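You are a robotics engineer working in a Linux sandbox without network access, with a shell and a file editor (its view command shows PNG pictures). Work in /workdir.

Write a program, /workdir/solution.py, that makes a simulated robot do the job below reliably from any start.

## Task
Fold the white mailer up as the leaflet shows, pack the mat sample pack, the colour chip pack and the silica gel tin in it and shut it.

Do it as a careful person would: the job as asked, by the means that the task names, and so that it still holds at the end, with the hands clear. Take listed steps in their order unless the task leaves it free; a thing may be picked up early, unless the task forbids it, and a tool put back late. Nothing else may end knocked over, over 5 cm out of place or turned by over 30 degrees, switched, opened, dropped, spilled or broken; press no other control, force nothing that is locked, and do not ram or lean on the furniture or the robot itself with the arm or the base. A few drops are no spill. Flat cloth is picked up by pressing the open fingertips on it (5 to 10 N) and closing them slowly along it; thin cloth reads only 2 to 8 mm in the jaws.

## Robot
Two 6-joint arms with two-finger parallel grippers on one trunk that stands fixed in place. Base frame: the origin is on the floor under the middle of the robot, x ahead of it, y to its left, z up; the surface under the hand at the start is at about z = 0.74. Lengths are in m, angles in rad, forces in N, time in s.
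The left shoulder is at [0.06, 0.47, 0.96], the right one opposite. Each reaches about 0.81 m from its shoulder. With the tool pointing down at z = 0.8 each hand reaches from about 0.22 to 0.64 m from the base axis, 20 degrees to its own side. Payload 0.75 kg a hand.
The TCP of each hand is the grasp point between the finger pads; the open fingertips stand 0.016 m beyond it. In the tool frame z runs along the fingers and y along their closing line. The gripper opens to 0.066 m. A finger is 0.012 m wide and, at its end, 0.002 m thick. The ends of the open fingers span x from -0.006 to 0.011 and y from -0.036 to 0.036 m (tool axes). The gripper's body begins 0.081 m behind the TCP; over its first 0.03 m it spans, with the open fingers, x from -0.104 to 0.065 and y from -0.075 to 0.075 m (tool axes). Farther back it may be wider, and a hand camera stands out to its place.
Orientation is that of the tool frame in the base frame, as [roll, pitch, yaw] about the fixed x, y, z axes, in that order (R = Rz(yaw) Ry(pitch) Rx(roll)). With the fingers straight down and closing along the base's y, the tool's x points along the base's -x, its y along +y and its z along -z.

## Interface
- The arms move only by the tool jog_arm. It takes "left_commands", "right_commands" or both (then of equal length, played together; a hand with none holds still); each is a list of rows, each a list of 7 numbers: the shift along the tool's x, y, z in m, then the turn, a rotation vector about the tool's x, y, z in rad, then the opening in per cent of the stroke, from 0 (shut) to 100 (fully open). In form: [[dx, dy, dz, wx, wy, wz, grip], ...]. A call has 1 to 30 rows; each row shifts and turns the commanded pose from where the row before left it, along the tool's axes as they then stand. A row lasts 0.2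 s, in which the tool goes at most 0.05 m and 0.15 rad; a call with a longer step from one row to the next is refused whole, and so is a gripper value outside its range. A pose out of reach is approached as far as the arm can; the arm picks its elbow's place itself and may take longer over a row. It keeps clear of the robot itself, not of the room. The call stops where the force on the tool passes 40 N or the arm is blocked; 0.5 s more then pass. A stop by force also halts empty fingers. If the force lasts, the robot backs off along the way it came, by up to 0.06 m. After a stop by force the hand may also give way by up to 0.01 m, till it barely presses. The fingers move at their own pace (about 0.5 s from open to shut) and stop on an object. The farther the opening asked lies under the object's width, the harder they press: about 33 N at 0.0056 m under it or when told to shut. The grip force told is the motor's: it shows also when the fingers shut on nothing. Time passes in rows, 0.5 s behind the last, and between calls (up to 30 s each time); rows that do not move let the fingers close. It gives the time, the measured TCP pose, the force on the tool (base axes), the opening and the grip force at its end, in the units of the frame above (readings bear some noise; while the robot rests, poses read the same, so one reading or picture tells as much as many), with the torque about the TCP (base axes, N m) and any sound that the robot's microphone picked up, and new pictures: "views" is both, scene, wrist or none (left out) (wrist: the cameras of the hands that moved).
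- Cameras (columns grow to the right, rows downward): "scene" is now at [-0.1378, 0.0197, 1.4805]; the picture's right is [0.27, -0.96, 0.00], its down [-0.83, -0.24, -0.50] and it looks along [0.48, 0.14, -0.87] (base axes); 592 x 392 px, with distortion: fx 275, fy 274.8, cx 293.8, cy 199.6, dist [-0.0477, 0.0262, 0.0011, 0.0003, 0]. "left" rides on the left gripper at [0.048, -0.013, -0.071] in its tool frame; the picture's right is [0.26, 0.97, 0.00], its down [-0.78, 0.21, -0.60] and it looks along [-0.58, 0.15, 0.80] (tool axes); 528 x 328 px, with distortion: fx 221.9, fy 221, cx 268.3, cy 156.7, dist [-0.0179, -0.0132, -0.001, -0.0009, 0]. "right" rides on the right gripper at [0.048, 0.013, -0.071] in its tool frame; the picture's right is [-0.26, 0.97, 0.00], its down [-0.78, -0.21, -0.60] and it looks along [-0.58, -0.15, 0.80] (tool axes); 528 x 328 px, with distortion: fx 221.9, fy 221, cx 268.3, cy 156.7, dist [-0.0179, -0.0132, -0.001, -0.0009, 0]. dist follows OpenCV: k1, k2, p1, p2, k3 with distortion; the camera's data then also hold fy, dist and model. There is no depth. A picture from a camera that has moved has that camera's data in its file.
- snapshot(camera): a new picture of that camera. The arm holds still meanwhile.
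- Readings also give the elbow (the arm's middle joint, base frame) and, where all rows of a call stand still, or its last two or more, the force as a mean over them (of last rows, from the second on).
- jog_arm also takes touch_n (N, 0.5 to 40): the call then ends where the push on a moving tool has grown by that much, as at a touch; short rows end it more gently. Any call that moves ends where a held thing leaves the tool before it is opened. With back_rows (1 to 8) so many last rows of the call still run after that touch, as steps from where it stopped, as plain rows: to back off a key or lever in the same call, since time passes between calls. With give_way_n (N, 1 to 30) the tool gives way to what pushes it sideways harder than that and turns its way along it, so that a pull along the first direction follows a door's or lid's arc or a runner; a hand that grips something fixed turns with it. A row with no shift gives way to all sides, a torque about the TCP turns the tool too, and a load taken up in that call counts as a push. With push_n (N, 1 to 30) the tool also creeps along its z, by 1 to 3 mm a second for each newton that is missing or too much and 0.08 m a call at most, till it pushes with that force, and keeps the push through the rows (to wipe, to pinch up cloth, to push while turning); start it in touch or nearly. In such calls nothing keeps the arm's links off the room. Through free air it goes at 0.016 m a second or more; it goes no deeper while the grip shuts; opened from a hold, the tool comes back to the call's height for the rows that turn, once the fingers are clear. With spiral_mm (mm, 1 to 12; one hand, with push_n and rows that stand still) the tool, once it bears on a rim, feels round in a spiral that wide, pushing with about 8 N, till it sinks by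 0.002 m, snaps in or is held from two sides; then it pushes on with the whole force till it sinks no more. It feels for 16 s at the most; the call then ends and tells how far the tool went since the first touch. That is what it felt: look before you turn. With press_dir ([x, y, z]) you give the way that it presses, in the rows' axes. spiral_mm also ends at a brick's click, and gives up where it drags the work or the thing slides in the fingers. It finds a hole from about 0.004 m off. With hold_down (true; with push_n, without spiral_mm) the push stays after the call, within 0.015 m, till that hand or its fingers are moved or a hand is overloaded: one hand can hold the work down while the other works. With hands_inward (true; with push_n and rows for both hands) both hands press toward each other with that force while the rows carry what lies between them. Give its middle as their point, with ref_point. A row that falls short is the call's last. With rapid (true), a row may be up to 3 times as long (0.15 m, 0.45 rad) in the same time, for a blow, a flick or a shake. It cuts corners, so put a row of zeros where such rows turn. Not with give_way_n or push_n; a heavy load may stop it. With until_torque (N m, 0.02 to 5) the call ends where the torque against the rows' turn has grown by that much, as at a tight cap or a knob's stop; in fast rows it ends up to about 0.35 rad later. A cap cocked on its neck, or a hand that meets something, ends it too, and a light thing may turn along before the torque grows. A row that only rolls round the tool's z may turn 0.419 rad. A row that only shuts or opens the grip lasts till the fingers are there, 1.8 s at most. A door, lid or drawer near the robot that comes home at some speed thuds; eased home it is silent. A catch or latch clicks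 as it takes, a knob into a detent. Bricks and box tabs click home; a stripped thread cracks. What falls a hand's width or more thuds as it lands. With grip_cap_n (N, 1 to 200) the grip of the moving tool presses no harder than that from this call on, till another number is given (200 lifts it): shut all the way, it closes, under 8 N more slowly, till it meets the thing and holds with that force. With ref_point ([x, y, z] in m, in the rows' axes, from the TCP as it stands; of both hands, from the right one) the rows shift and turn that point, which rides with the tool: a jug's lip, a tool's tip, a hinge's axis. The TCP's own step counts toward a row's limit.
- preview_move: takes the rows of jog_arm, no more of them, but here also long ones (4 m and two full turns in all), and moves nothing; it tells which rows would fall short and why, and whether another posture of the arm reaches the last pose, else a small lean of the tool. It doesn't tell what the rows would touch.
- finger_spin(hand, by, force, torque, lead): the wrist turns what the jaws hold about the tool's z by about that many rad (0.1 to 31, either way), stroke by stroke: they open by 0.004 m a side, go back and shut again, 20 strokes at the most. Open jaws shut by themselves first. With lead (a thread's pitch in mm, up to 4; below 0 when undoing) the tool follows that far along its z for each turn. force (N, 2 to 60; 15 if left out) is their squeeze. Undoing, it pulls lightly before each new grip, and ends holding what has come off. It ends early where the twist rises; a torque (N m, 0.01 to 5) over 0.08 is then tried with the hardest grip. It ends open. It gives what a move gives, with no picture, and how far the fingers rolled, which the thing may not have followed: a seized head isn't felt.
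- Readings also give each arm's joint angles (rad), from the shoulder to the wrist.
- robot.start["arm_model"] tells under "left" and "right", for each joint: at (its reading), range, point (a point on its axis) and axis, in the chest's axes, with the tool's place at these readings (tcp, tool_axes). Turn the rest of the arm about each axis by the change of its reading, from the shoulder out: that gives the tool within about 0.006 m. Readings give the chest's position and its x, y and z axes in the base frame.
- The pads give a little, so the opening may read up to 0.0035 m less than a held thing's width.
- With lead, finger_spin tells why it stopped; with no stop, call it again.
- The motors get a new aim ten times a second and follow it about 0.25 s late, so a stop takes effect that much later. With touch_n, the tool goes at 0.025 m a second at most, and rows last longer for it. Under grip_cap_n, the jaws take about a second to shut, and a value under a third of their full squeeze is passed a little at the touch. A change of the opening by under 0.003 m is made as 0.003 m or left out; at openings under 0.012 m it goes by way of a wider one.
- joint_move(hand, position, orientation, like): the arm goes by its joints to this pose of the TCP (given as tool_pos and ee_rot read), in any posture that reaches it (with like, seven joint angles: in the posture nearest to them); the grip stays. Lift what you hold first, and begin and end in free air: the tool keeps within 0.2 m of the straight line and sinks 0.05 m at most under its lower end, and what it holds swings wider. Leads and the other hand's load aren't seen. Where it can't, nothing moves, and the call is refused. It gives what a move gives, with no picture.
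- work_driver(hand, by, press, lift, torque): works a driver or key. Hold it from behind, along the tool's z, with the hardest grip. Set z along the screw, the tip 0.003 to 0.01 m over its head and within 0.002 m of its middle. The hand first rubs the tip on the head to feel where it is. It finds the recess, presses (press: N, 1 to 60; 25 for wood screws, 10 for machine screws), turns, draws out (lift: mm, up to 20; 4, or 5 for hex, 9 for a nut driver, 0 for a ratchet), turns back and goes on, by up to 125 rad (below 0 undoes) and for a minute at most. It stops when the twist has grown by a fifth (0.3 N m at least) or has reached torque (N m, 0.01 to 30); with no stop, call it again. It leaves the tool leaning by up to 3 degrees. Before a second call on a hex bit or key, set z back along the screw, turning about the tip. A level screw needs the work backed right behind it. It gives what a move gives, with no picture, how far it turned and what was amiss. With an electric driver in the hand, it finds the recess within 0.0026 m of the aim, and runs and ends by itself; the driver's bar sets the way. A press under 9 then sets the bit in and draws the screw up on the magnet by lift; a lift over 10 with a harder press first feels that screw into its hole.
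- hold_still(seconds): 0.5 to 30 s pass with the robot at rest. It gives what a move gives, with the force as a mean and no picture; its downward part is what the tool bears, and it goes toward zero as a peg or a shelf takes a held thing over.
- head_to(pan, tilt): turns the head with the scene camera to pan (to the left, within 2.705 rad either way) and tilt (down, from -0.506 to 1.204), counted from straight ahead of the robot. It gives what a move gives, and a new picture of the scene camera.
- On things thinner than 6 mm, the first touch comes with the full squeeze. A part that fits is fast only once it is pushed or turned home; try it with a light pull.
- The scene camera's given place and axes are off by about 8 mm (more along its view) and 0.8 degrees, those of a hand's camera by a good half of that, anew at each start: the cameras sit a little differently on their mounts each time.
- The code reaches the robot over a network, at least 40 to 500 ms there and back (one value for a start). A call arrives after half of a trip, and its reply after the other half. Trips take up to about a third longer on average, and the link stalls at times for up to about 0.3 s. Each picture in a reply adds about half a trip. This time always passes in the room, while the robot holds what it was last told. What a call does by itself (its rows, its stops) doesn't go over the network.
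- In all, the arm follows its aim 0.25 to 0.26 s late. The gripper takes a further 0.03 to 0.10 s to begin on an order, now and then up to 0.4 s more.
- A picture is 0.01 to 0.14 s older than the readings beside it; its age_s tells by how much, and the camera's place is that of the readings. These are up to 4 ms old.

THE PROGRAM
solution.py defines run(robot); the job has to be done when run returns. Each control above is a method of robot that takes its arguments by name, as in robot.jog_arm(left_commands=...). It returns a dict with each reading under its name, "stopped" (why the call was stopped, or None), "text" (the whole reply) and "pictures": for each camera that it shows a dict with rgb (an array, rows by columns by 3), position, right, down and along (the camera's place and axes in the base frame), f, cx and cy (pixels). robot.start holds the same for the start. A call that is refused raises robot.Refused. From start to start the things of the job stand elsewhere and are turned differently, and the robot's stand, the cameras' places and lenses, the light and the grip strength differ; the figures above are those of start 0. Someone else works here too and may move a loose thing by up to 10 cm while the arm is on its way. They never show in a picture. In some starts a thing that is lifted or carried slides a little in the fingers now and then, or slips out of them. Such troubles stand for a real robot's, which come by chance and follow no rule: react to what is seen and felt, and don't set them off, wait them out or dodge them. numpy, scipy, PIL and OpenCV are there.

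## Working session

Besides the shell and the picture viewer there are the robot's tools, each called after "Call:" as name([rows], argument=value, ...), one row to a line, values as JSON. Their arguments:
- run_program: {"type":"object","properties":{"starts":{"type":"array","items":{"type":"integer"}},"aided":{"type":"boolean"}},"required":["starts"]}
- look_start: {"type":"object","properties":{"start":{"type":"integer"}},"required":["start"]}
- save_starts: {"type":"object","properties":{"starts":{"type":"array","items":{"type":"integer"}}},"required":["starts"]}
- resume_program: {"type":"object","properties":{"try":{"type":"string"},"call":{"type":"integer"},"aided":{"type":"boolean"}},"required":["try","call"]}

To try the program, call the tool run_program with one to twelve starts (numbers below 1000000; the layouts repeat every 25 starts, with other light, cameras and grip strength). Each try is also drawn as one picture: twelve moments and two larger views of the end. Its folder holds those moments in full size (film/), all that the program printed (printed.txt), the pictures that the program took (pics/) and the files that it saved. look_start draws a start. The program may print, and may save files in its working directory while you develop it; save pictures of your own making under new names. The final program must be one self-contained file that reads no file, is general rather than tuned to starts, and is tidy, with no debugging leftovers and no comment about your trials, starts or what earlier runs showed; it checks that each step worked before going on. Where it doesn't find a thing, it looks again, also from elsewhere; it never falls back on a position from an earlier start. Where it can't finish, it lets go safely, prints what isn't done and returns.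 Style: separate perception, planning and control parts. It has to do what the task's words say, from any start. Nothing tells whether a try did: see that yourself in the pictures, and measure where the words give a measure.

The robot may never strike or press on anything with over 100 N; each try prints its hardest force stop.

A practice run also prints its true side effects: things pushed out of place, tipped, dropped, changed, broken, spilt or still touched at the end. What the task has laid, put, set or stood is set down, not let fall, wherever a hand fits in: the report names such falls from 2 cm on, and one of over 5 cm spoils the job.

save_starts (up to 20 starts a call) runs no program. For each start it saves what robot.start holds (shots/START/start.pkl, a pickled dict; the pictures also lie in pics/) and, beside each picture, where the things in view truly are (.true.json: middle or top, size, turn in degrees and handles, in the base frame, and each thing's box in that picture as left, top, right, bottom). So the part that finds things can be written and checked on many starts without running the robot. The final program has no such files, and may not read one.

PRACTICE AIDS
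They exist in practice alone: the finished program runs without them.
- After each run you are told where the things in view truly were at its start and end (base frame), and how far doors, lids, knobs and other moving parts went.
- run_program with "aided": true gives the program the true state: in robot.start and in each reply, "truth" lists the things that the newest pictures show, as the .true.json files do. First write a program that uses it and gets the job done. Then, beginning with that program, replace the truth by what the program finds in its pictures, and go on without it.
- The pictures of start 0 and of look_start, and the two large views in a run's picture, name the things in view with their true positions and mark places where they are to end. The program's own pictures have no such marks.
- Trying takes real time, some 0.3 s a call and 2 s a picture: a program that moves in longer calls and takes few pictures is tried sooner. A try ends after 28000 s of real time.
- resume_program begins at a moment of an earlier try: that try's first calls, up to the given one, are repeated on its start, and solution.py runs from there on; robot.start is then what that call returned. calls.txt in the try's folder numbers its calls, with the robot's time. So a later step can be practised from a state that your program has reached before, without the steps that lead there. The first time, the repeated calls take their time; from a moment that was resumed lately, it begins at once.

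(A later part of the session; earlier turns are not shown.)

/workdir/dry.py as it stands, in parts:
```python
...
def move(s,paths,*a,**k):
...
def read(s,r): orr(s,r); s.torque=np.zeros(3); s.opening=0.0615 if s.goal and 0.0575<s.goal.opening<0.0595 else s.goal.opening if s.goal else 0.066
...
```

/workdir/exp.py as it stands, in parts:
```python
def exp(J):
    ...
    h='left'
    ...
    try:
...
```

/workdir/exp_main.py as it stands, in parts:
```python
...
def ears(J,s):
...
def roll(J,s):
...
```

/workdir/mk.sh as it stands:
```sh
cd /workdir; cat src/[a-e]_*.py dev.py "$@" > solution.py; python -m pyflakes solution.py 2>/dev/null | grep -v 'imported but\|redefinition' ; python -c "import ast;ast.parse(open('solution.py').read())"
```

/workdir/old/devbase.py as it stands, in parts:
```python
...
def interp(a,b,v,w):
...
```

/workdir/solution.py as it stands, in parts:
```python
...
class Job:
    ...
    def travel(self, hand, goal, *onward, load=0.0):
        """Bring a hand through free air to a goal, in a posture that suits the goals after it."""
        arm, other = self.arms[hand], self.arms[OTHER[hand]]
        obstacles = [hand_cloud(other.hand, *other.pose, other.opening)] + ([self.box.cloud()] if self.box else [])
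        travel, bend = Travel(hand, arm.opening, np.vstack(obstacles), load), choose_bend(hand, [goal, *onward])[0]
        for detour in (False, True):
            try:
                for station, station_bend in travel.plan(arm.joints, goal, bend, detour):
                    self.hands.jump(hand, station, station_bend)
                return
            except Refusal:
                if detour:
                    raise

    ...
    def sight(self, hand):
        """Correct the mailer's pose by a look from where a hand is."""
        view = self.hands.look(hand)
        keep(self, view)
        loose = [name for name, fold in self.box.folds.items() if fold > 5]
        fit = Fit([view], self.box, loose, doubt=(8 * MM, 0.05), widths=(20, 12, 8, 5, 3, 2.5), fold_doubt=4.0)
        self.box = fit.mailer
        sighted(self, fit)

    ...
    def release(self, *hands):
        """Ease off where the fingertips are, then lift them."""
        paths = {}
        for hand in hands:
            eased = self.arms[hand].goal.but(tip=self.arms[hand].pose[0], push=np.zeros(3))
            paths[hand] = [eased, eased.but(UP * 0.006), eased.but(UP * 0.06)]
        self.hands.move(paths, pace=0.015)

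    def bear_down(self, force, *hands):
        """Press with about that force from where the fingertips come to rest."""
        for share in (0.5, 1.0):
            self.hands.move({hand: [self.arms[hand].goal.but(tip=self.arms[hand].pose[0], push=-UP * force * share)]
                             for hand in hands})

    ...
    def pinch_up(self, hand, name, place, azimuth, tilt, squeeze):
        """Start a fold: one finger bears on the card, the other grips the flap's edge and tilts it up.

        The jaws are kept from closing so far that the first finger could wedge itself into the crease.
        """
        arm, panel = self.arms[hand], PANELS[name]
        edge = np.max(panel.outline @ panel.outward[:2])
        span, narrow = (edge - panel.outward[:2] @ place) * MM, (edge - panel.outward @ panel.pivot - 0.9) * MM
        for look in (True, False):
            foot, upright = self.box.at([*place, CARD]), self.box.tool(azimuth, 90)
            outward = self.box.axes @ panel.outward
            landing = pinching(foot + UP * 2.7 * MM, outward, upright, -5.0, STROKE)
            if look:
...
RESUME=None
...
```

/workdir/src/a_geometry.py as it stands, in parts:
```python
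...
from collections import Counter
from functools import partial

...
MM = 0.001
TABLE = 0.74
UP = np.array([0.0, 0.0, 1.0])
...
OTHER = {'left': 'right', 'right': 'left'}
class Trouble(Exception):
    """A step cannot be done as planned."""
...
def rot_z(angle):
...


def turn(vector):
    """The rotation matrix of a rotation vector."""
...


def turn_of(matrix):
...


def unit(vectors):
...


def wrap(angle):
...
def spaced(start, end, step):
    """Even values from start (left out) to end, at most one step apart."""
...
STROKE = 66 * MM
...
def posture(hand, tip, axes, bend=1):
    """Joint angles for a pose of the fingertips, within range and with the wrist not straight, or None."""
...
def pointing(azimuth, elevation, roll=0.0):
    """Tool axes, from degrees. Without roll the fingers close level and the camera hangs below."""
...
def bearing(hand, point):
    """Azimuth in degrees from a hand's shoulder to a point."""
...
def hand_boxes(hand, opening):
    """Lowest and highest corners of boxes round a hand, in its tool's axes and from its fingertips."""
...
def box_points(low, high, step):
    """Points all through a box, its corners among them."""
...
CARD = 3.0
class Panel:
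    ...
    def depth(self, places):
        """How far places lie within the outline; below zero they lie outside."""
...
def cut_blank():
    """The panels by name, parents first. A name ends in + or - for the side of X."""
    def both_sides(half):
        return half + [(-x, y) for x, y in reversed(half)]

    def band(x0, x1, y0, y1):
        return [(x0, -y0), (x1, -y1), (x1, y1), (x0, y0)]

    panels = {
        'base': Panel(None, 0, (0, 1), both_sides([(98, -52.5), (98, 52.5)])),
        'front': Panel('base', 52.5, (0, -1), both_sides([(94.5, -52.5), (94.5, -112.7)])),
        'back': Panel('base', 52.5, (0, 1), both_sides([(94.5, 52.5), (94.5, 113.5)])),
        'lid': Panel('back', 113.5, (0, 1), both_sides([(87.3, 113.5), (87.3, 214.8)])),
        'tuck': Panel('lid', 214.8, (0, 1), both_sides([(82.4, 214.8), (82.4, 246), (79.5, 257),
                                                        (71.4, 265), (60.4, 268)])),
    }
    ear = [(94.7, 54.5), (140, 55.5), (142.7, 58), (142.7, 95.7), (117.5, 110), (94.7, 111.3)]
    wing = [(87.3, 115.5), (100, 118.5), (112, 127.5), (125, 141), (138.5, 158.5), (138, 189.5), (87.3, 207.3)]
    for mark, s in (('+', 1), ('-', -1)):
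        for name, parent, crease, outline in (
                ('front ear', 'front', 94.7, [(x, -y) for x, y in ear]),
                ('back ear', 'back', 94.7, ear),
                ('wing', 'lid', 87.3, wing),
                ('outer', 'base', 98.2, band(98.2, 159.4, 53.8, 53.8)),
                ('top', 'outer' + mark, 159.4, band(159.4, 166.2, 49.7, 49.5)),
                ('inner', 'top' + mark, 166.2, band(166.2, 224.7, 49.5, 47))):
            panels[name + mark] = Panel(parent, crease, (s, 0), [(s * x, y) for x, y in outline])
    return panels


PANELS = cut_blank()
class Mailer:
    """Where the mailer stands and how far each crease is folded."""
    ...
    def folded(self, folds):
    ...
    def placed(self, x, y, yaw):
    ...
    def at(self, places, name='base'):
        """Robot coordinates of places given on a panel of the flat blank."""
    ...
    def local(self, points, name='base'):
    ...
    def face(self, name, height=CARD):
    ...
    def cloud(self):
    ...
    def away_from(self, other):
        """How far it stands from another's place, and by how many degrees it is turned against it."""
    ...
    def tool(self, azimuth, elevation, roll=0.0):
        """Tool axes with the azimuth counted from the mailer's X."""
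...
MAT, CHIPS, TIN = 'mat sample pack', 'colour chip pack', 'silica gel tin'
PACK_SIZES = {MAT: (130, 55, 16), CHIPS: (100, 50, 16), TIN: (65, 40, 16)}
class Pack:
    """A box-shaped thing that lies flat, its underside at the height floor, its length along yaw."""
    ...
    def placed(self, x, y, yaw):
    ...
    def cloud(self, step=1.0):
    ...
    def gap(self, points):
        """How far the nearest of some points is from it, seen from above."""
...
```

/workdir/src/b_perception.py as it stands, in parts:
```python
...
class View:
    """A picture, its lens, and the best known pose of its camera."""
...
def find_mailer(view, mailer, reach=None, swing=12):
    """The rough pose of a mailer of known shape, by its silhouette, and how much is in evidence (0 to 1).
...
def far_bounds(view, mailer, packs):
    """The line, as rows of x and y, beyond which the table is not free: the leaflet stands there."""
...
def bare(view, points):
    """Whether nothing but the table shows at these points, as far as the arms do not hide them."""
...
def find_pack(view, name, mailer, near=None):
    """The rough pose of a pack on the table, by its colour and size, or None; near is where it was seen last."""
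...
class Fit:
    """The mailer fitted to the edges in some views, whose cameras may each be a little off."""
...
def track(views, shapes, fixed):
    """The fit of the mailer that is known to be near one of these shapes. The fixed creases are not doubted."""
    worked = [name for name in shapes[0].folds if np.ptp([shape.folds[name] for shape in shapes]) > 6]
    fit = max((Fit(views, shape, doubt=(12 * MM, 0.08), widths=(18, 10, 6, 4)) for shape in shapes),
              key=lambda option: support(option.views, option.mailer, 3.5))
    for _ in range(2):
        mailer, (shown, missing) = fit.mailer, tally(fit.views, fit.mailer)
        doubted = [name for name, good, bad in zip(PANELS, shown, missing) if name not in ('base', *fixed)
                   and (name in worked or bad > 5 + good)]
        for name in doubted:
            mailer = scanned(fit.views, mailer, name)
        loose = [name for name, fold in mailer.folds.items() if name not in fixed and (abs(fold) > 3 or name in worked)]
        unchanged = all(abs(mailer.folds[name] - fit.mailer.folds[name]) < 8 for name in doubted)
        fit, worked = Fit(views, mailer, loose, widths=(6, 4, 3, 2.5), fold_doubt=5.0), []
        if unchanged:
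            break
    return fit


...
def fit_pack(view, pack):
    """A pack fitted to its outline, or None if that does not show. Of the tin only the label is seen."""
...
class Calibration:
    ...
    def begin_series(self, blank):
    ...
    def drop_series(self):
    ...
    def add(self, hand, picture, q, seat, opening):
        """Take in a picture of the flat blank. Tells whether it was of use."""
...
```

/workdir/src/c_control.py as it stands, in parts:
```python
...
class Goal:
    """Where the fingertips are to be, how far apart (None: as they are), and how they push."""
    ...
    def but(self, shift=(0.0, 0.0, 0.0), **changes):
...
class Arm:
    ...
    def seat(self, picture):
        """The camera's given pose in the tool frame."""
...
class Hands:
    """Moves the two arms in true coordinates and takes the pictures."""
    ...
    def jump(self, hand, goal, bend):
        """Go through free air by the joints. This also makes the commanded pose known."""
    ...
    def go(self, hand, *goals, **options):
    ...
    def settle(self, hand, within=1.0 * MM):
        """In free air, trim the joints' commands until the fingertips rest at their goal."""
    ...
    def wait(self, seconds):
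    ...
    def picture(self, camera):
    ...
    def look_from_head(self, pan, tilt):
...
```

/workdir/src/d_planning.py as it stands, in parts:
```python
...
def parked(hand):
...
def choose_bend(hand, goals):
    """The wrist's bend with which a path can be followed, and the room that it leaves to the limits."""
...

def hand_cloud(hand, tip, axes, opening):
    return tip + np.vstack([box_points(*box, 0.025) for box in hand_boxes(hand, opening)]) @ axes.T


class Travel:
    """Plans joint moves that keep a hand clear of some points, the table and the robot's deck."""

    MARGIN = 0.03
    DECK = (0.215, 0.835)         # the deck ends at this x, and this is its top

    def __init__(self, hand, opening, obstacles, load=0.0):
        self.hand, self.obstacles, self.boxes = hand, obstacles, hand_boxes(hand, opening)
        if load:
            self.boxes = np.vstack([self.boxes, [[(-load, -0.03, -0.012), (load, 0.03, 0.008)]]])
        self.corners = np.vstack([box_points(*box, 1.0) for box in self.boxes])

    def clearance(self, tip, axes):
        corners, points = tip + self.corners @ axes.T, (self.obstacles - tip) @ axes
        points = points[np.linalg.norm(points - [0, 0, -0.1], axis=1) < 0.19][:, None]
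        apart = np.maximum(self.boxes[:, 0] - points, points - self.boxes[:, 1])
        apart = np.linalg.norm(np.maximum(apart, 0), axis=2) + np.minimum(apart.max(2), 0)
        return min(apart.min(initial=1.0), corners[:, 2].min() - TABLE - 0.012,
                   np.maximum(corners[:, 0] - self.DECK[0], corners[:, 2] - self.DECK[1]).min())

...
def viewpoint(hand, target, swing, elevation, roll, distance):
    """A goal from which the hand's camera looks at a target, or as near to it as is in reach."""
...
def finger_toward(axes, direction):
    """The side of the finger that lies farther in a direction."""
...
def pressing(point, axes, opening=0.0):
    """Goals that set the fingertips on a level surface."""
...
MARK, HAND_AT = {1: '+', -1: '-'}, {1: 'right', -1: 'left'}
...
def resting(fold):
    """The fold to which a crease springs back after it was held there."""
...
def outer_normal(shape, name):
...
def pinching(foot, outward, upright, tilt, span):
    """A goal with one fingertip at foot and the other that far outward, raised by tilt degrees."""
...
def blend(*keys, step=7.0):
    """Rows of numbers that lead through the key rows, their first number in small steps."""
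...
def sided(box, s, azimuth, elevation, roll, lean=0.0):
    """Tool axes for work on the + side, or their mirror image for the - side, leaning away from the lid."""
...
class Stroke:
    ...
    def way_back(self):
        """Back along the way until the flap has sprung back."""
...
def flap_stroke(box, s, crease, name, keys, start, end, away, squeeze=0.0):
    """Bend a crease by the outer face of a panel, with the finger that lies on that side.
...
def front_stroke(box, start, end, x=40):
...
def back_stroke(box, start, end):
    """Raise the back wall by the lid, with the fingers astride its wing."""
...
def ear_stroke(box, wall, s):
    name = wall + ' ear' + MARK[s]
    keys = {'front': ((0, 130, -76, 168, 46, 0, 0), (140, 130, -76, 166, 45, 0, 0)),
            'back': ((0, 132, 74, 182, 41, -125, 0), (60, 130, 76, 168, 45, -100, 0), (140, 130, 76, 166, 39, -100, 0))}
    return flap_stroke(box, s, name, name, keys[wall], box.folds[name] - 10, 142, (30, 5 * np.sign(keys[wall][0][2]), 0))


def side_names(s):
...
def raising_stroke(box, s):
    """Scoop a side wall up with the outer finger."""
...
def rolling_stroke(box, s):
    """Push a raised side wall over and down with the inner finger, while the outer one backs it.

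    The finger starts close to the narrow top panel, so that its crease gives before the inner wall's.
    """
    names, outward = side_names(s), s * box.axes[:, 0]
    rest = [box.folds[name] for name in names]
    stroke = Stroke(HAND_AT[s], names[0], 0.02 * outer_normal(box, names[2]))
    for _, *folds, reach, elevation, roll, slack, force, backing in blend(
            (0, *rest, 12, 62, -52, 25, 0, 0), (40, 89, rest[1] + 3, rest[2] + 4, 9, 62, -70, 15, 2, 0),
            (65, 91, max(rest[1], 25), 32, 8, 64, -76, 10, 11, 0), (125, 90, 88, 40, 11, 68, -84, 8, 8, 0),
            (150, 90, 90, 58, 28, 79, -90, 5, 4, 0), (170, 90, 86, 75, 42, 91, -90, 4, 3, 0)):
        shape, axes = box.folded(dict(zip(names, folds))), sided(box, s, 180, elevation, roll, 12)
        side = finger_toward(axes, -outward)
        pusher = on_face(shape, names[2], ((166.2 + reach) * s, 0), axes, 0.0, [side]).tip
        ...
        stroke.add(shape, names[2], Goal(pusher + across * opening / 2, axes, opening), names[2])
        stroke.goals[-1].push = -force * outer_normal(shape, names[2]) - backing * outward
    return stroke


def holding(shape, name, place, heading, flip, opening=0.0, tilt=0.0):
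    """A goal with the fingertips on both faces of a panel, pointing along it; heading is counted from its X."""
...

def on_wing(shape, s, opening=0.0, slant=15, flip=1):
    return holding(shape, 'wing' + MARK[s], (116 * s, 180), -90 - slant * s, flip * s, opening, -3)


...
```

View /workdir/v/a.png

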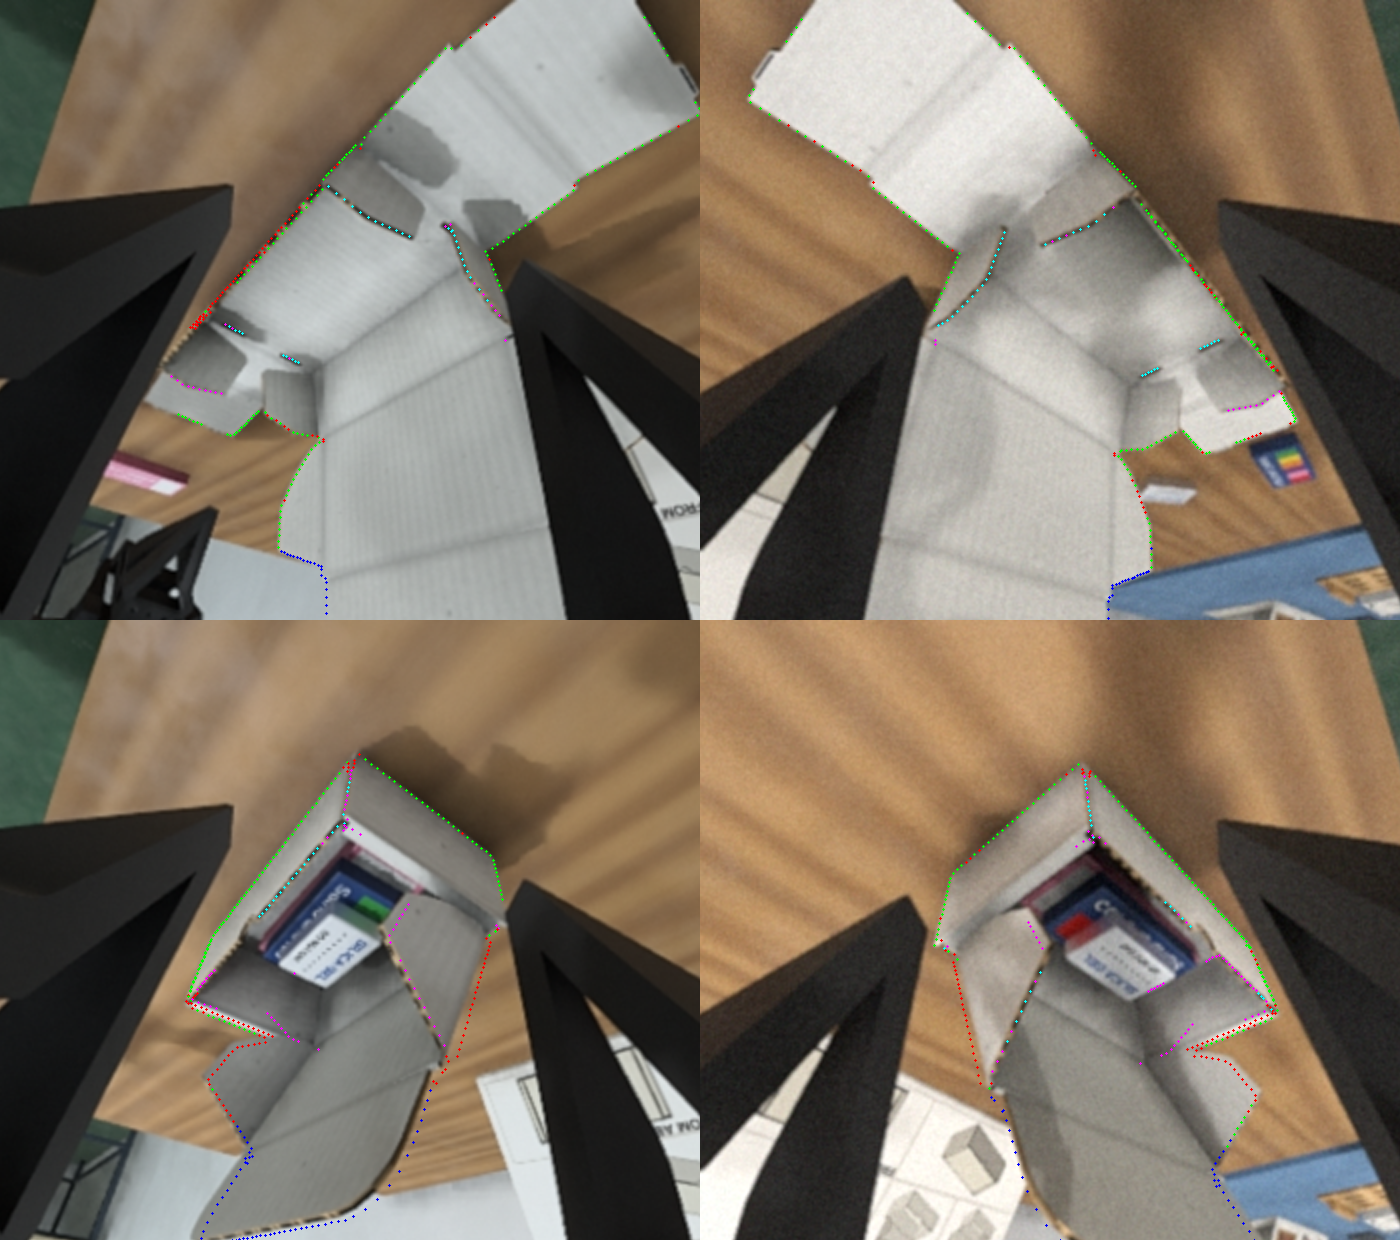

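```bash
cd /workdir; python - <<'E'
p='src/b_perception.py'; s=open(p).read()
def rep(a,b):
    global s
    assert s.count(a)==1,(s.count(a),a)
    s=s.replace(a,b)
rep("Fit(views, shape, doubt=(12 * MM, 0.08), widths=(18, 10, 6, 4)) for shape in shapes)","Fit(views, shape, worked, (12 * MM, 0.08), (18, 10, 6, 4), 4.0) for shape in shapes)")
open(p,'w').write(s)

p='src/d_planning.py'; s=open(p).read()
rep('''def hand_cloud(hand, tip, axes, opening):
    return tip + np.vstack([box_points(*box, 0.025) for box in hand_boxes(hand, opening)]) @ axes.T
''','''def hand_cloud(hand, tip, axes, opening):
    return tip + np.vstack([box_points(*box, 0.025) for box in hand_boxes(hand, opening)]) @ axes.T


LEAN = 0.25         # the leaflet leans back by at least this part of the height


def leaflet_cloud(bounds):
    return np.array([[x + LEAN * height, y, TABLE + height]
                     for x, y in bounds[::2] if x < 0.85 for height in np.arange(0, 0.28, 0.03)]).reshape(-1, 3)
''')
rep('''    def __init__(self, hand, opening, obstacles, load=0.0):
        self.hand, self.obstacles, self.boxes = hand, obstacles, hand_boxes(hand, opening)
        if load:
            self.boxes = np.vstack([self.boxes, [[(-load, -0.03, -0.012), (load, 0.03, 0.008)]]])
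        self.corners = np.vstack([box_points(*box, 1.0) for box in self.boxes])

    def clearance(self, tip, axes):
        corners, points = tip + self.corners @ axes.T, (self.obstacles - tip) @ axes
''','''    def __init__(self, hand, opening, obstacles, load=0.0):
        self.hand, self.obstacles, self.boxes = hand, obstacles, hand_boxes(hand, opening)
        if load:
            self.boxes = np.vstack([self.boxes, [[(-load, -0.03, -0.012), (load, 0.03, 0.008)]]])
        self.corners = np.vstack([box_points(*box, 1.0) for box in self.boxes])

    def clearance(self, tip, axes, floor=TABLE + 0.012):
        corners, points = tip + self.corners @ axes.T, (self.obstacles - tip) @ axes
''')
rep("corners[:, 2].min() - TABLE - 0.012,","corners[:, 2].min() - floor,")
rep('''    keys = {'front': ((0, 130, -76, 168, 46, 0, 0), (140, 130, -76, 166, 45, 0, 0)),
            'back': ((0, 132, 74, 182, 41, -125, 0), (60, 130, 76, 168, 45, -100, 0), (140, 130, 76, 166, 39, -100, 0))}
    return flap_stroke(box, s, name, name, keys[wall], box.folds[name] - 10, 142, (30, 5 * np.sign(keys[wall][0][2]), 0))
''','''    keys = {'front': ((0, 130, -76, 168, 46, 0, 0), (140, 130, -76, 166, 45, 0, 0)),
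            'back': ((0, 132, 74, 182, 41, -125, 0), (60, 130, 76, 168, 45, -100, 0),
                     (140, 130, 76, 166, 39, -100, 0))}[wall]
    return flap_stroke(box, s, name, name, keys, min(box.folds[name], 60) - 12, 142, (30, 5 * np.sign(keys[0][2]), 0))
''')
rep('''    for _, *folds, reach, elevation, roll, slack, force, backing in blend(
            (0, *rest, 12, 62, -52, 25, 0, 0), (40, 89, rest[1] + 3, rest[2] + 4, 9, 62, -70, 15, 2, 0),
            (65, 91, max(rest[1], 25), 32, 8, 64, -76, 10, 11, 0), (125, 90, 88, 40, 11, 68, -84, 8, 8, 0),
            (150, 90, 90, 58, 28, 79, -90, 5, 4, 0), (170, 90, 86, 75, 42, 91, -90, 4, 3, 0)):
        shape, axes = box.folded(dict(zip(names, folds))), sided(box, s, 180, elevation, roll, 12)
''','''    for _, *folds, reach, elevation, roll, slack, force in blend(
            (0, *rest, 12, 62, -52, 25, 0), (40, 89, rest[1] + 3, rest[2] + 4, 9, 62, -70, 15, 2),
            (65, 91, 25, 32, 8, 64, -76, 10, 11), (125, 90, 88, 40, 11, 68, -84, 8, 8),
            (150, 90, 90, 58, 28, 79, -90, 5, 4), (170, 90, 86, 75, 42, 91, -90, 4, 3)):
        shape = box.folded(dict(zip(names, np.maximum(folds, rest))))
        axes = sided(box, s, 180, elevation, roll, 12)
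''')
rep("        stroke.goals[-1].push = -force * outer_normal(shape, names[2]) - backing * outward","        stroke.goals[-1].push = -force * outer_normal(shape, names[2])")
a=s.index("def on_wing(")
s=s[:a]+'''# ------------------------------------------------------------------------ shutting the lid

def on_lid(box, fold, opening=0.0):
    """A grip on the lid, across its wing."""
    return holding(box.folded({'lid': fold}), 'lid', (74, 186), 180, 1, opening)


def on_wing(box, s, lid, wing, opening=0.0):
    shape = box.folded({'lid': lid, 'wing+': wing, 'wing-': wing})
    return holding(shape, 'wing' + MARK[s], (112 * s, 184), -90 - 9 * s, s, opening, -3)


def on_tuck(box, lid, tuck, opening=0.0):
    return holding(box.folded({'lid': lid, 'tuck': tuck}), 'tuck', (68, 245), 192, -1, opening)


def over_corner(shape, on_flap, hover, slack):
    """A goal with one fingertip on the tuck flap and the other on the lid, astride the crease between them."""
    crease, slant = PANELS['tuck'].pivot[1], np.radians(20)
    flap, lid = shape.at([10, crease + on_flap, -slack], 'tuck'), shape.at([10, crease - 24, -hover], 'lid')
    across = unit(flap - lid)
    square = np.cross(across, shape.axes[:, 0])
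    square *= -np.sign(square[2])
    along = turn(-across * slant) @ square
    return Goal((flap + lid) / 2 - square * 5.5 * MM * np.sin(slant),
                np.column_stack([np.cross(across, along), across, along]), np.linalg.norm(flap - lid))


def shutting_goals(box):
    """Curl the tuck flap in with one finger while the other brings the lid down, then guide it home."""
    lid, tuck, goals = box.folds['lid'], box.folds['tuck'], []
    for _, *folds, on_flap, hover, slack, inward, downward in blend(
            (0, lid, tuck, 38, 5, 0, 0, 0), (30, lid + 6, max(tuck, 80), 37, 4, 0, 3, 0),
            (55, max(lid + 7, 52), 105, 34, 1, 0, 5, 1), (66, max(lid + 8, 57), 117, 32, 0, 0, 5.5, 2),
            (76, 67, 114, 31, 0, 0, 5, 3), (84, 73, 103, 28, 0, 10, 1, 5), (100, 88, 92, 25, 0, 18, 0, 7), step=4):
        shape = box.folded(dict(zip(('lid', 'tuck'), folds)))
        push = -inward * outer_normal(shape, 'tuck') - downward * outer_normal(shape, 'lid')
        goals.append(over_corner(shape, on_flap, hover, slack).but(push=push))
    return goals


# ----------------------------------------------------------------------- carrying a pack

def gripping(pack, half_turns, lean):
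    """A goal with the open fingertips beside a pack's long sides, leaning along its length."""
    axes = pointing(np.degrees(pack.yaw) + 180 * half_turns, 90 - lean)
    return Goal(pack.origin + UP * (6 + 5 * np.sin(np.radians(abs(lean)))) * MM, axes, STROKE)


def grip_room(travel, goal):
    """The room that a grip leaves to the arm's limits; below zero if it cannot be taken."""
    bend, room = choose_bend(travel.hand, [goal.but(UP * 0.08), goal])
    if bend < 0 or min(travel.clearance(goal.tip + UP * height, goal.axes, 0) for height in (0, 0.04)) < 2 * MM:
        return -1.0
    return min(room, 0.35)


def plan_carry(travel, pack, target, steepest):
    """The lean and the half turns of grips on a pack and at its target: the most upright that leave room."""
    best, free = (0.02, None), Travel(travel.hand, STROKE, np.zeros((0, 3)))
    for lean in range(-steepest, steepest + 1, 10):
        rooms = [max((grip_room(around, gripping(place, half_turns, lean)), half_turns) for half_turns in (0, 1))
                 for around, place in ((travel, pack), (free, target))]
        merit = min(rooms[0][0], rooms[1][0]) * (1 - abs(lean) / 100)
        if merit > best[0]:
            best = (merit, (lean, rooms[0][1], rooms[1][1]))
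    return best[1]


def plan_drag(travel, pack):
    """Goals that set the fingertips on a pack, and a shift that takes it toward easy reach; or None."""
    way = np.array([0.4, 0.36 * SIDE[travel.hand], TABLE]) - pack.origin
    way *= min(1.0, 0.08 / np.linalg.norm(way))
    best = (0.02, None)
    for swing in range(-150, 151, 25):
        for elevation in (75, 60, 45):
            axes = pointing(bearing(travel.hand, pack.origin) + swing, elevation)
            path = pressing(pack.origin + UP * pack.size[2], axes)
            room = min(grip_room(travel, path[-1]), choose_bend(travel.hand, [*path, path[-1].but(way)])[1])
            best = max(best, (room * elevation / 75, (path, way)), key=lambda option: option[0])
    return best[1]


def work_area(poses):
    """Points that the packs have to keep clear of: where the blank passes, and where the hands go low."""
    low = np.vstack([box_points((0.27, -0.28), (0.68, 0.28), 0.015), box_points((0.48, -0.32), (0.68, -0.28), 0.015)])
    return np.vstack([np.c_[low, np.full(len(low), TABLE)]] + [pose.cloud() for pose in poses])


def parking_places(pack, hand, others, area):
    """Places for a pack beside the work, the handiest first."""
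    places = [pack.placed(x, y * SIDE[hand], 0.0) for x in np.arange(0.32, 0.56, 0.04) for y in (0.34, 0.38, 0.42)]
    places = [place for place in places if place.gap(area) > 0.022
              and all(place.gap(other.cloud(0.01)) > 0.045 for other in others)]
    handy = np.array([0.36 if pack.name == CHIPS else 0.44, 0.37 * SIDE[hand], TABLE])
    return sorted(places, key=lambda place: np.linalg.norm(place.origin - handy))


# ------------------------------------------------------------------ sliding the flat blank

BENCH = Mailer(0.415, 0.0, -np.pi / 2)      # where the mailer is worked on: lid away from the robot
NEAREST = 0.365                             # no nearer than this can its front flap be pinched
BALANCE = np.array([0.0, 70.0, 0.0])        # the blank is turned about this place


def kept_back(mailer, bounds):
    """The mailer drawn toward the robot as far as it takes to stay clear of the leaflet."""
    x, y, z = mailer.cloud().T
    overlap = np.max(x + 8 * MM - LEAN * (z - TABLE) - np.interp(y, bounds[:, 1], bounds[:, 0]))
    return mailer.placed(mailer.x - max(overlap, 0), mailer.y, mailer.yaw)


def bench_for(box, bounds):
    """Where a mailer of this shape is to stand."""
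    places = [kept_back(box.placed(BENCH.x, y, BENCH.yaw), bounds) for y in (0.0, 0.025, -0.025)]
    place = next((place for place in places if place.x > NEAREST + 0.01), max(places, key=lambda place: place.x))
    return place.placed(max(place.x, NEAREST), place.y, place.yaw)


def slide_poses(box, target, bounds):
    """The mailer's poses on the way to a target. A long turn is made in front of the robot."""
    swing, start, end = wrap(target.yaw - box.yaw), box.at(BALANCE), target.at(BALANCE)
    poses = []
    for share in np.linspace(0, 1, 13 + int(abs(swing) * 4)):
        yaw, middle = box.yaw + share * swing, start + share * (end - start)
        poses.append(box.placed(*(middle - rot_z(yaw) @ BALANCE * MM)[:2], yaw))
    return poses[:1] + [kept_back(pose, bounds) for pose in poses[1:-1]] + poses[-1:]


def lies_flat(box, place):
    """Whether fingertips at a place of the blank would bear on card that lies on the table."""
    flat = [PANELS[name] for name in PANELS if np.abs(box.face(name)[:, 2] - TABLE).max() < 7 * MM]
    probes = place[:2] + box_points((-7, -7), (7, 7), 14)
    return np.all(np.max([panel.depth(probes) for panel in flat], 0) > -0.5)


def plan_slide(poses):
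    """A place on the blank for each hand's fingertips, their axes, and the poses as far as they take it."""
    tools = {hand: pointing(-85 * SIDE[hand], 66) for hand in SIDE}
    best = (1, 0.0, None)
    for middle in (0, 35, 70):
        for angle in np.radians(np.arange(0, 360, 10)):
            arm = (115 if middle == 0 else 98) * np.array([np.cos(angle), np.sin(angle), 0])
            places = {hand: [0, middle, CARD] + SIDE[hand] * arm for hand in SIDE}
            count, squareness = 0, np.inf
            for pose in poses if all(lies_flat(poses[0], place) for place in places.values()) else ():
                tips = {hand: pose.at(places[hand]) for hand in SIDE}
                apart = (tips['left'][1] - tips['right'][1]) / np.linalg.norm(2 * arm * MM)
                if apart < 0.76 or any(tip[0] < 0.275 or posture(hand, tip, tools[hand]) is None
                                       for hand, tip in tips.items()):
                    break
                count, squareness = count + 1, min(squareness, apart)
            best = max(best, (count, squareness + middle * 5e-4, places), key=lambda option: option[:2])
    if best[0] < 2:
        raise Trouble('the mailer lies out of reach')
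    return best[2], tools, poses[:best[0]]
'''
open(p,'w').write(s)
E
cat > src/e_job.py <<'E'


# ======================================================================================
# The workplace: what is known of the things, and moving and looking among them
# ======================================================================================

LOCKED_SIDE = {'outer': 90.0, 'top': 86.0, 'inner': 93.0, 'front ear': 90.0, 'back ear': 90.0}
HEAD_LOOKS = ((0.0, 0.98), (0.35, 0.9), (-0.35, 0.9), (0.0, 0.7))
OUTLOOKS = ((0, 88, 0, 0.27), (-25, 62, 90, 0.24), (25, 62, -90, 0.24), (20, 60, 140, 0.25), (-20, 60, -140, 0.25),
            (-35, 72, 0, 0.26), (0, 75, 60, 0.26), (0, 75, -60, 0.26))


class Workplace:
    def __init__(self, robot):
        self.hands = Hands(robot)
        self.arms = self.hands.arms
        self.box, self.bounds = None, np.array([[0.66, -0.4], [0.66, 0.4]])
        self.packs, self.packed, self.locked = {}, [], set()
        self.overview, self.calibrated = None, 0

    # ------------------------------------------------------------------------------ moving

    def obstacles(self, hand):
        other = self.arms[OTHER[hand]]
        return np.vstack([hand_cloud(other.hand, *other.pose, other.opening), leaflet_cloud(self.bounds)]
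                         + ([self.box.cloud()] if self.box else []))

    def travel(self, hand, goal, *onward, load=0.0):
        """Bring a hand through free air to a goal, in a posture that suits the goals after it."""
        arm = self.arms[hand]
        travel, bend = Travel(hand, arm.opening, self.obstacles(hand), load), choose_bend(hand, [goal, *onward])[0]
        for detour in (False, True):
            try:
                for station, station_bend in travel.plan(arm.joints, goal, bend, detour):
                    self.hands.jump(hand, station, station_bend)
                return
            except Refusal:
                if detour:
                    raise

    def park(self, *hands):
        for hand in hands or SIDE:
            arm = self.arms[hand]
            if arm.goal is None or np.linalg.norm(arm.pose[0] - parked(hand).tip) > 0.02:
                self.travel(hand, parked(hand))

    def approach(self, hand, goals, *onward, pace=0.01):
        """Travel to the first goal, set the jaws there, and feel along the others up to the last."""
        self.travel(hand, *goals, *onward)
        self.hands.go(hand, goals[0], *goals[:-1], pace=pace)
        self.hands.settle(hand, 1.3 * MM)
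        self.hands.go(hand, goals[-1], pace=0.007)

    def bear_down(self, force, *hands, inward=np.zeros(3)):
        """Press with about that force from where the fingertips come to rest."""
        for share in (0.5, 1.0):
            self.hands.move({hand: [self.arms[hand].goal.but(tip=self.arms[hand].pose[0],
                                                             push=share * (inward - UP * force))] for hand in hands})

    def hold(self, hand, place, axes, force, opening=0.0):
        """Hold the blank down with one hand's fingertips."""
        path = pressing(self.box.at([*place, CARD]), axes, opening)
        above = path[0].but(UP * 0.06)
        self.travel(hand, above, *path)
        self.hands.go(hand, above, above, path[0], pace=0.015)
        self.hands.go(hand, *path, pace=0.01)
        self.bear_down(force, hand)

    def release(self, *hands, height=0.06):
        """Ease off where the fingertips are, then lift them."""
        eased = {hand: self.arms[hand].goal.but(tip=self.arms[hand].pose[0], push=np.zeros(3)) for hand in hands}
        self.hands.move({hand: [goal, goal.but(UP * 0.006), goal.but(UP * height)] for hand, goal in eased.items()},
                        pace=0.015)

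    def let_go(self):
        """From wherever a step broke off: ease off, loosen the jaws and draw both hands back."""
        for hand, arm in sorted(self.arms.items(), key=lambda item: item[1].goal is not None and -item[1].goal.push[2]):
            if arm.goal is None or arm.pose[0][2] > TABLE + 0.23:
                continue
            eased = Goal(*arm.pose, arm.goal.opening)
            loose = eased.but(opening=min(arm.opening + 0.012, STROKE)) if arm.opening > 2 * MM else eased
            back = loose.but(-0.03 * loose.axes[:, 2])
            for goal in (eased, loose, back, back.but(-0.03 * loose.axes[:, 2] + UP * 0.03)):
                with suppress(Trouble):
                    self.hands.go(hand, goal, goal, pace=0.012, grip_cap_n=200)

    # ------------------------------------------------------------------ looking at the mailer

    def look_from(self, hand, target, *outlook):
        """A hand camera's view of a target, or None if there is no room for it."""
        goal = viewpoint(hand, target, *outlook)
        if goal is None or Travel(hand, STROKE, self.obstacles(hand)).clearance(goal.tip, goal.axes) < 0.015:
            return None
        self.travel(hand, goal)
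        if self.arms[hand].opening < STROKE - 3 * MM:
            self.hands.go(hand, goal.but(opening=STROKE), goal, grip_cap_n=200)
        return self.hands.look(hand)

    def find_box(self):
        """Find the mailer from the head, in the shape that it is thought to have."""
        self.park()
        for look in HEAD_LOOKS:
            view = self.hands.look_from_head(*look)
            box, score = find_mailer(view, self.box or BENCH)
            if score > 0.5:
                self.box = Fit([view], box, doubt=(10 * MM, 0.06), widths=(4, 3, 2.5)).mailer
                return view
        raise Trouble('the mailer is not to be seen')

    def calibrate(self, count):
        """Learn the arms' errors from so many pictures a hand of the flat blank, which must lie still meanwhile."""
        calibration, known = self.hands.calibration, self.box
        self.find_box()
        before = self.box
        calibration.begin_series(known if self.calibrated else before)
        used = Counter()
        for hand, arm in self.arms.items():
            for outlook in np.roll(OUTLOOKS, -3 * self.calibrated, 0):
                view = used[hand] < count and self.look_from(hand, calibration.blanks[-1].at([0, 50, 0]), *outlook)
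                if view:
                    used[hand] += calibration.add(hand, view.picture, arm.q, arm.seat(view.picture), arm.opening)
            self.park(hand)
        view = self.find_box()
        shift, swing = self.box.away_from(before)
        if shift > 5 * MM or swing > 2 or min(used[hand] for hand in SIDE) < 2:
            calibration.drop_series()
            raise Trouble('the blank was moved, or the hand cameras do not make it out')
        self.box, self.calibrated = calibration.blanks[-1], self.calibrated + 1
        view.doubt = (20 * MM, 0.02)
        view.place = view.place + self.box.origin - before.origin
        self.overview = Fit([view], self.box, doubt=(1e-6, 1e-6), widths=(4, 3, 2.5)).views[0]
        self.note_table(self.overview)

    def look_over(self):
        """A new view from the head, whose camera's pose is known from the calibration."""
        self.park()
        self.overview = View(self.hands.look_from_head(*HEAD_LOOKS[0]).picture, *self.overview.pose())
        return self.overview

    def note_table(self, view):
        """Note where the packs lie and how far the table is free."""
        seen = {name: find_pack(view, name, self.box) for name in PACK_SIZES}
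        self.bounds = far_bounds(view, self.box, [pack for pack in seen.values() if pack])
        for name, pack in seen.items():
            if pack and (name not in self.packs or np.linalg.norm(pack.origin - self.packs[name].origin) > 0.02):
                self.packs[name] = pack

    def survey(self, *shapes):
        """Measure the mailer's pose and folds; it should be near one of the given shapes."""
        fixed = {name + MARK[s]: fold for s in self.locked for name, fold in LOCKED_SIDE.items()}
        fixed |= {'front': 89.5} if self.locked else {}
        shapes = [shape.folded(fixed) for shape in shapes or [self.box]]
        for attempt in range(3):
            views = [self.look_from(hand, shapes[0].at([-25 * SIDE[hand], 15, 30]), swing, 80, 0, 0.29)
                     for hand in SIDE for swing in (-29, 10)]
            views = [view for view in views if view]
            fit = views and track(views, shapes, fixed)
            if fit and (fit.share > 0.45 or attempt == 2):
                self.box = fit.mailer
                return
            view = self.look_over()
            found = max((find_mailer(view, shape) for shape in shapes), key=lambda option: option[1])[0]
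            shapes = [shape.placed(found.x, found.y, found.yaw) for shape in shapes]
        raise Trouble('the mailer cannot be made out')

    def sight(self, hand):
        """Correct the mailer's pose by a look from where a hand is."""
        loose = [name for name, fold in self.box.folds.items() if fold > 5]
        fit = Fit([self.hands.look(hand)], self.box, loose, (8 * MM, 0.05), (20, 12, 8, 5, 3, 2.5), 4.0)
        if fit.share < 0.4 or fit.mailer.away_from(self.box)[0] > 0.015:
            raise Trouble('the mailer is not where it was')
        self.box = fit.mailer

    # ------------------------------------------------------------------- looking at the packs

    def pack_views(self, name):
        """Views in which a pack may show: from the head first, then from the hands."""
        yield self.look_over()
        for x, y in ((0.32, 0.3), (0.5, 0.35), (0.45, 0.1)):
            for hand in sorted(SIDE, key=lambda hand: (hand == 'right') != (name == MAT)):
                yield self.look_from(hand, np.array([x, y * SIDE[hand], TABLE]), -20, 100, 0, 0.32)
                self.park(hand)

    def look_at_pack(self, hand, pack):
        """A pack's exact pose, from where a hand is, or None if it is not near its last place."""
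        view = self.hands.look(hand)
        rough = find_pack(view, pack.name, self.box, pack)
        return rough and fit_pack(view, rough)

    def seek_pack(self, name):
        """Find a pack on the table and take a close look at it."""
        for view in self.pack_views(name):
            rough = view and find_pack(view, name, self.box)
            if rough:
                hand = nearer_hand(rough)
                pack = self.look_from(hand, rough.origin, -20, 100, 0, 0.22) and self.look_at_pack(hand, rough)
                if pack:
                    self.packs[name] = pack
                    return
        raise Trouble(f'the {name} is not to be seen')


def nearer_hand(pack):
    return 'left' if pack.y > 0 else 'right'


# ======================================================================================
# The steps
# ======================================================================================

# ------------------------------------------------------------------------ moving the packs

def surroundings(work, hand, pack):
    others = [other.cloud(0.01) for other in work.packs.values() if other.name != pack.name]
    standing = work.obstacles(hand)
    return Travel(hand, STROKE, np.vstack([standing[standing[:, 2] > TABLE + 6 * MM], *others]))


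def pick_up(work, hand, name, target, steepest):
    """Take a pack and lift it just clear. Gives the goal at which it would lie on its target."""
    arm, hands = work.arms[hand], work.hands
    for height in (0.085, 0.035, None):
        pack = work.packs[name]
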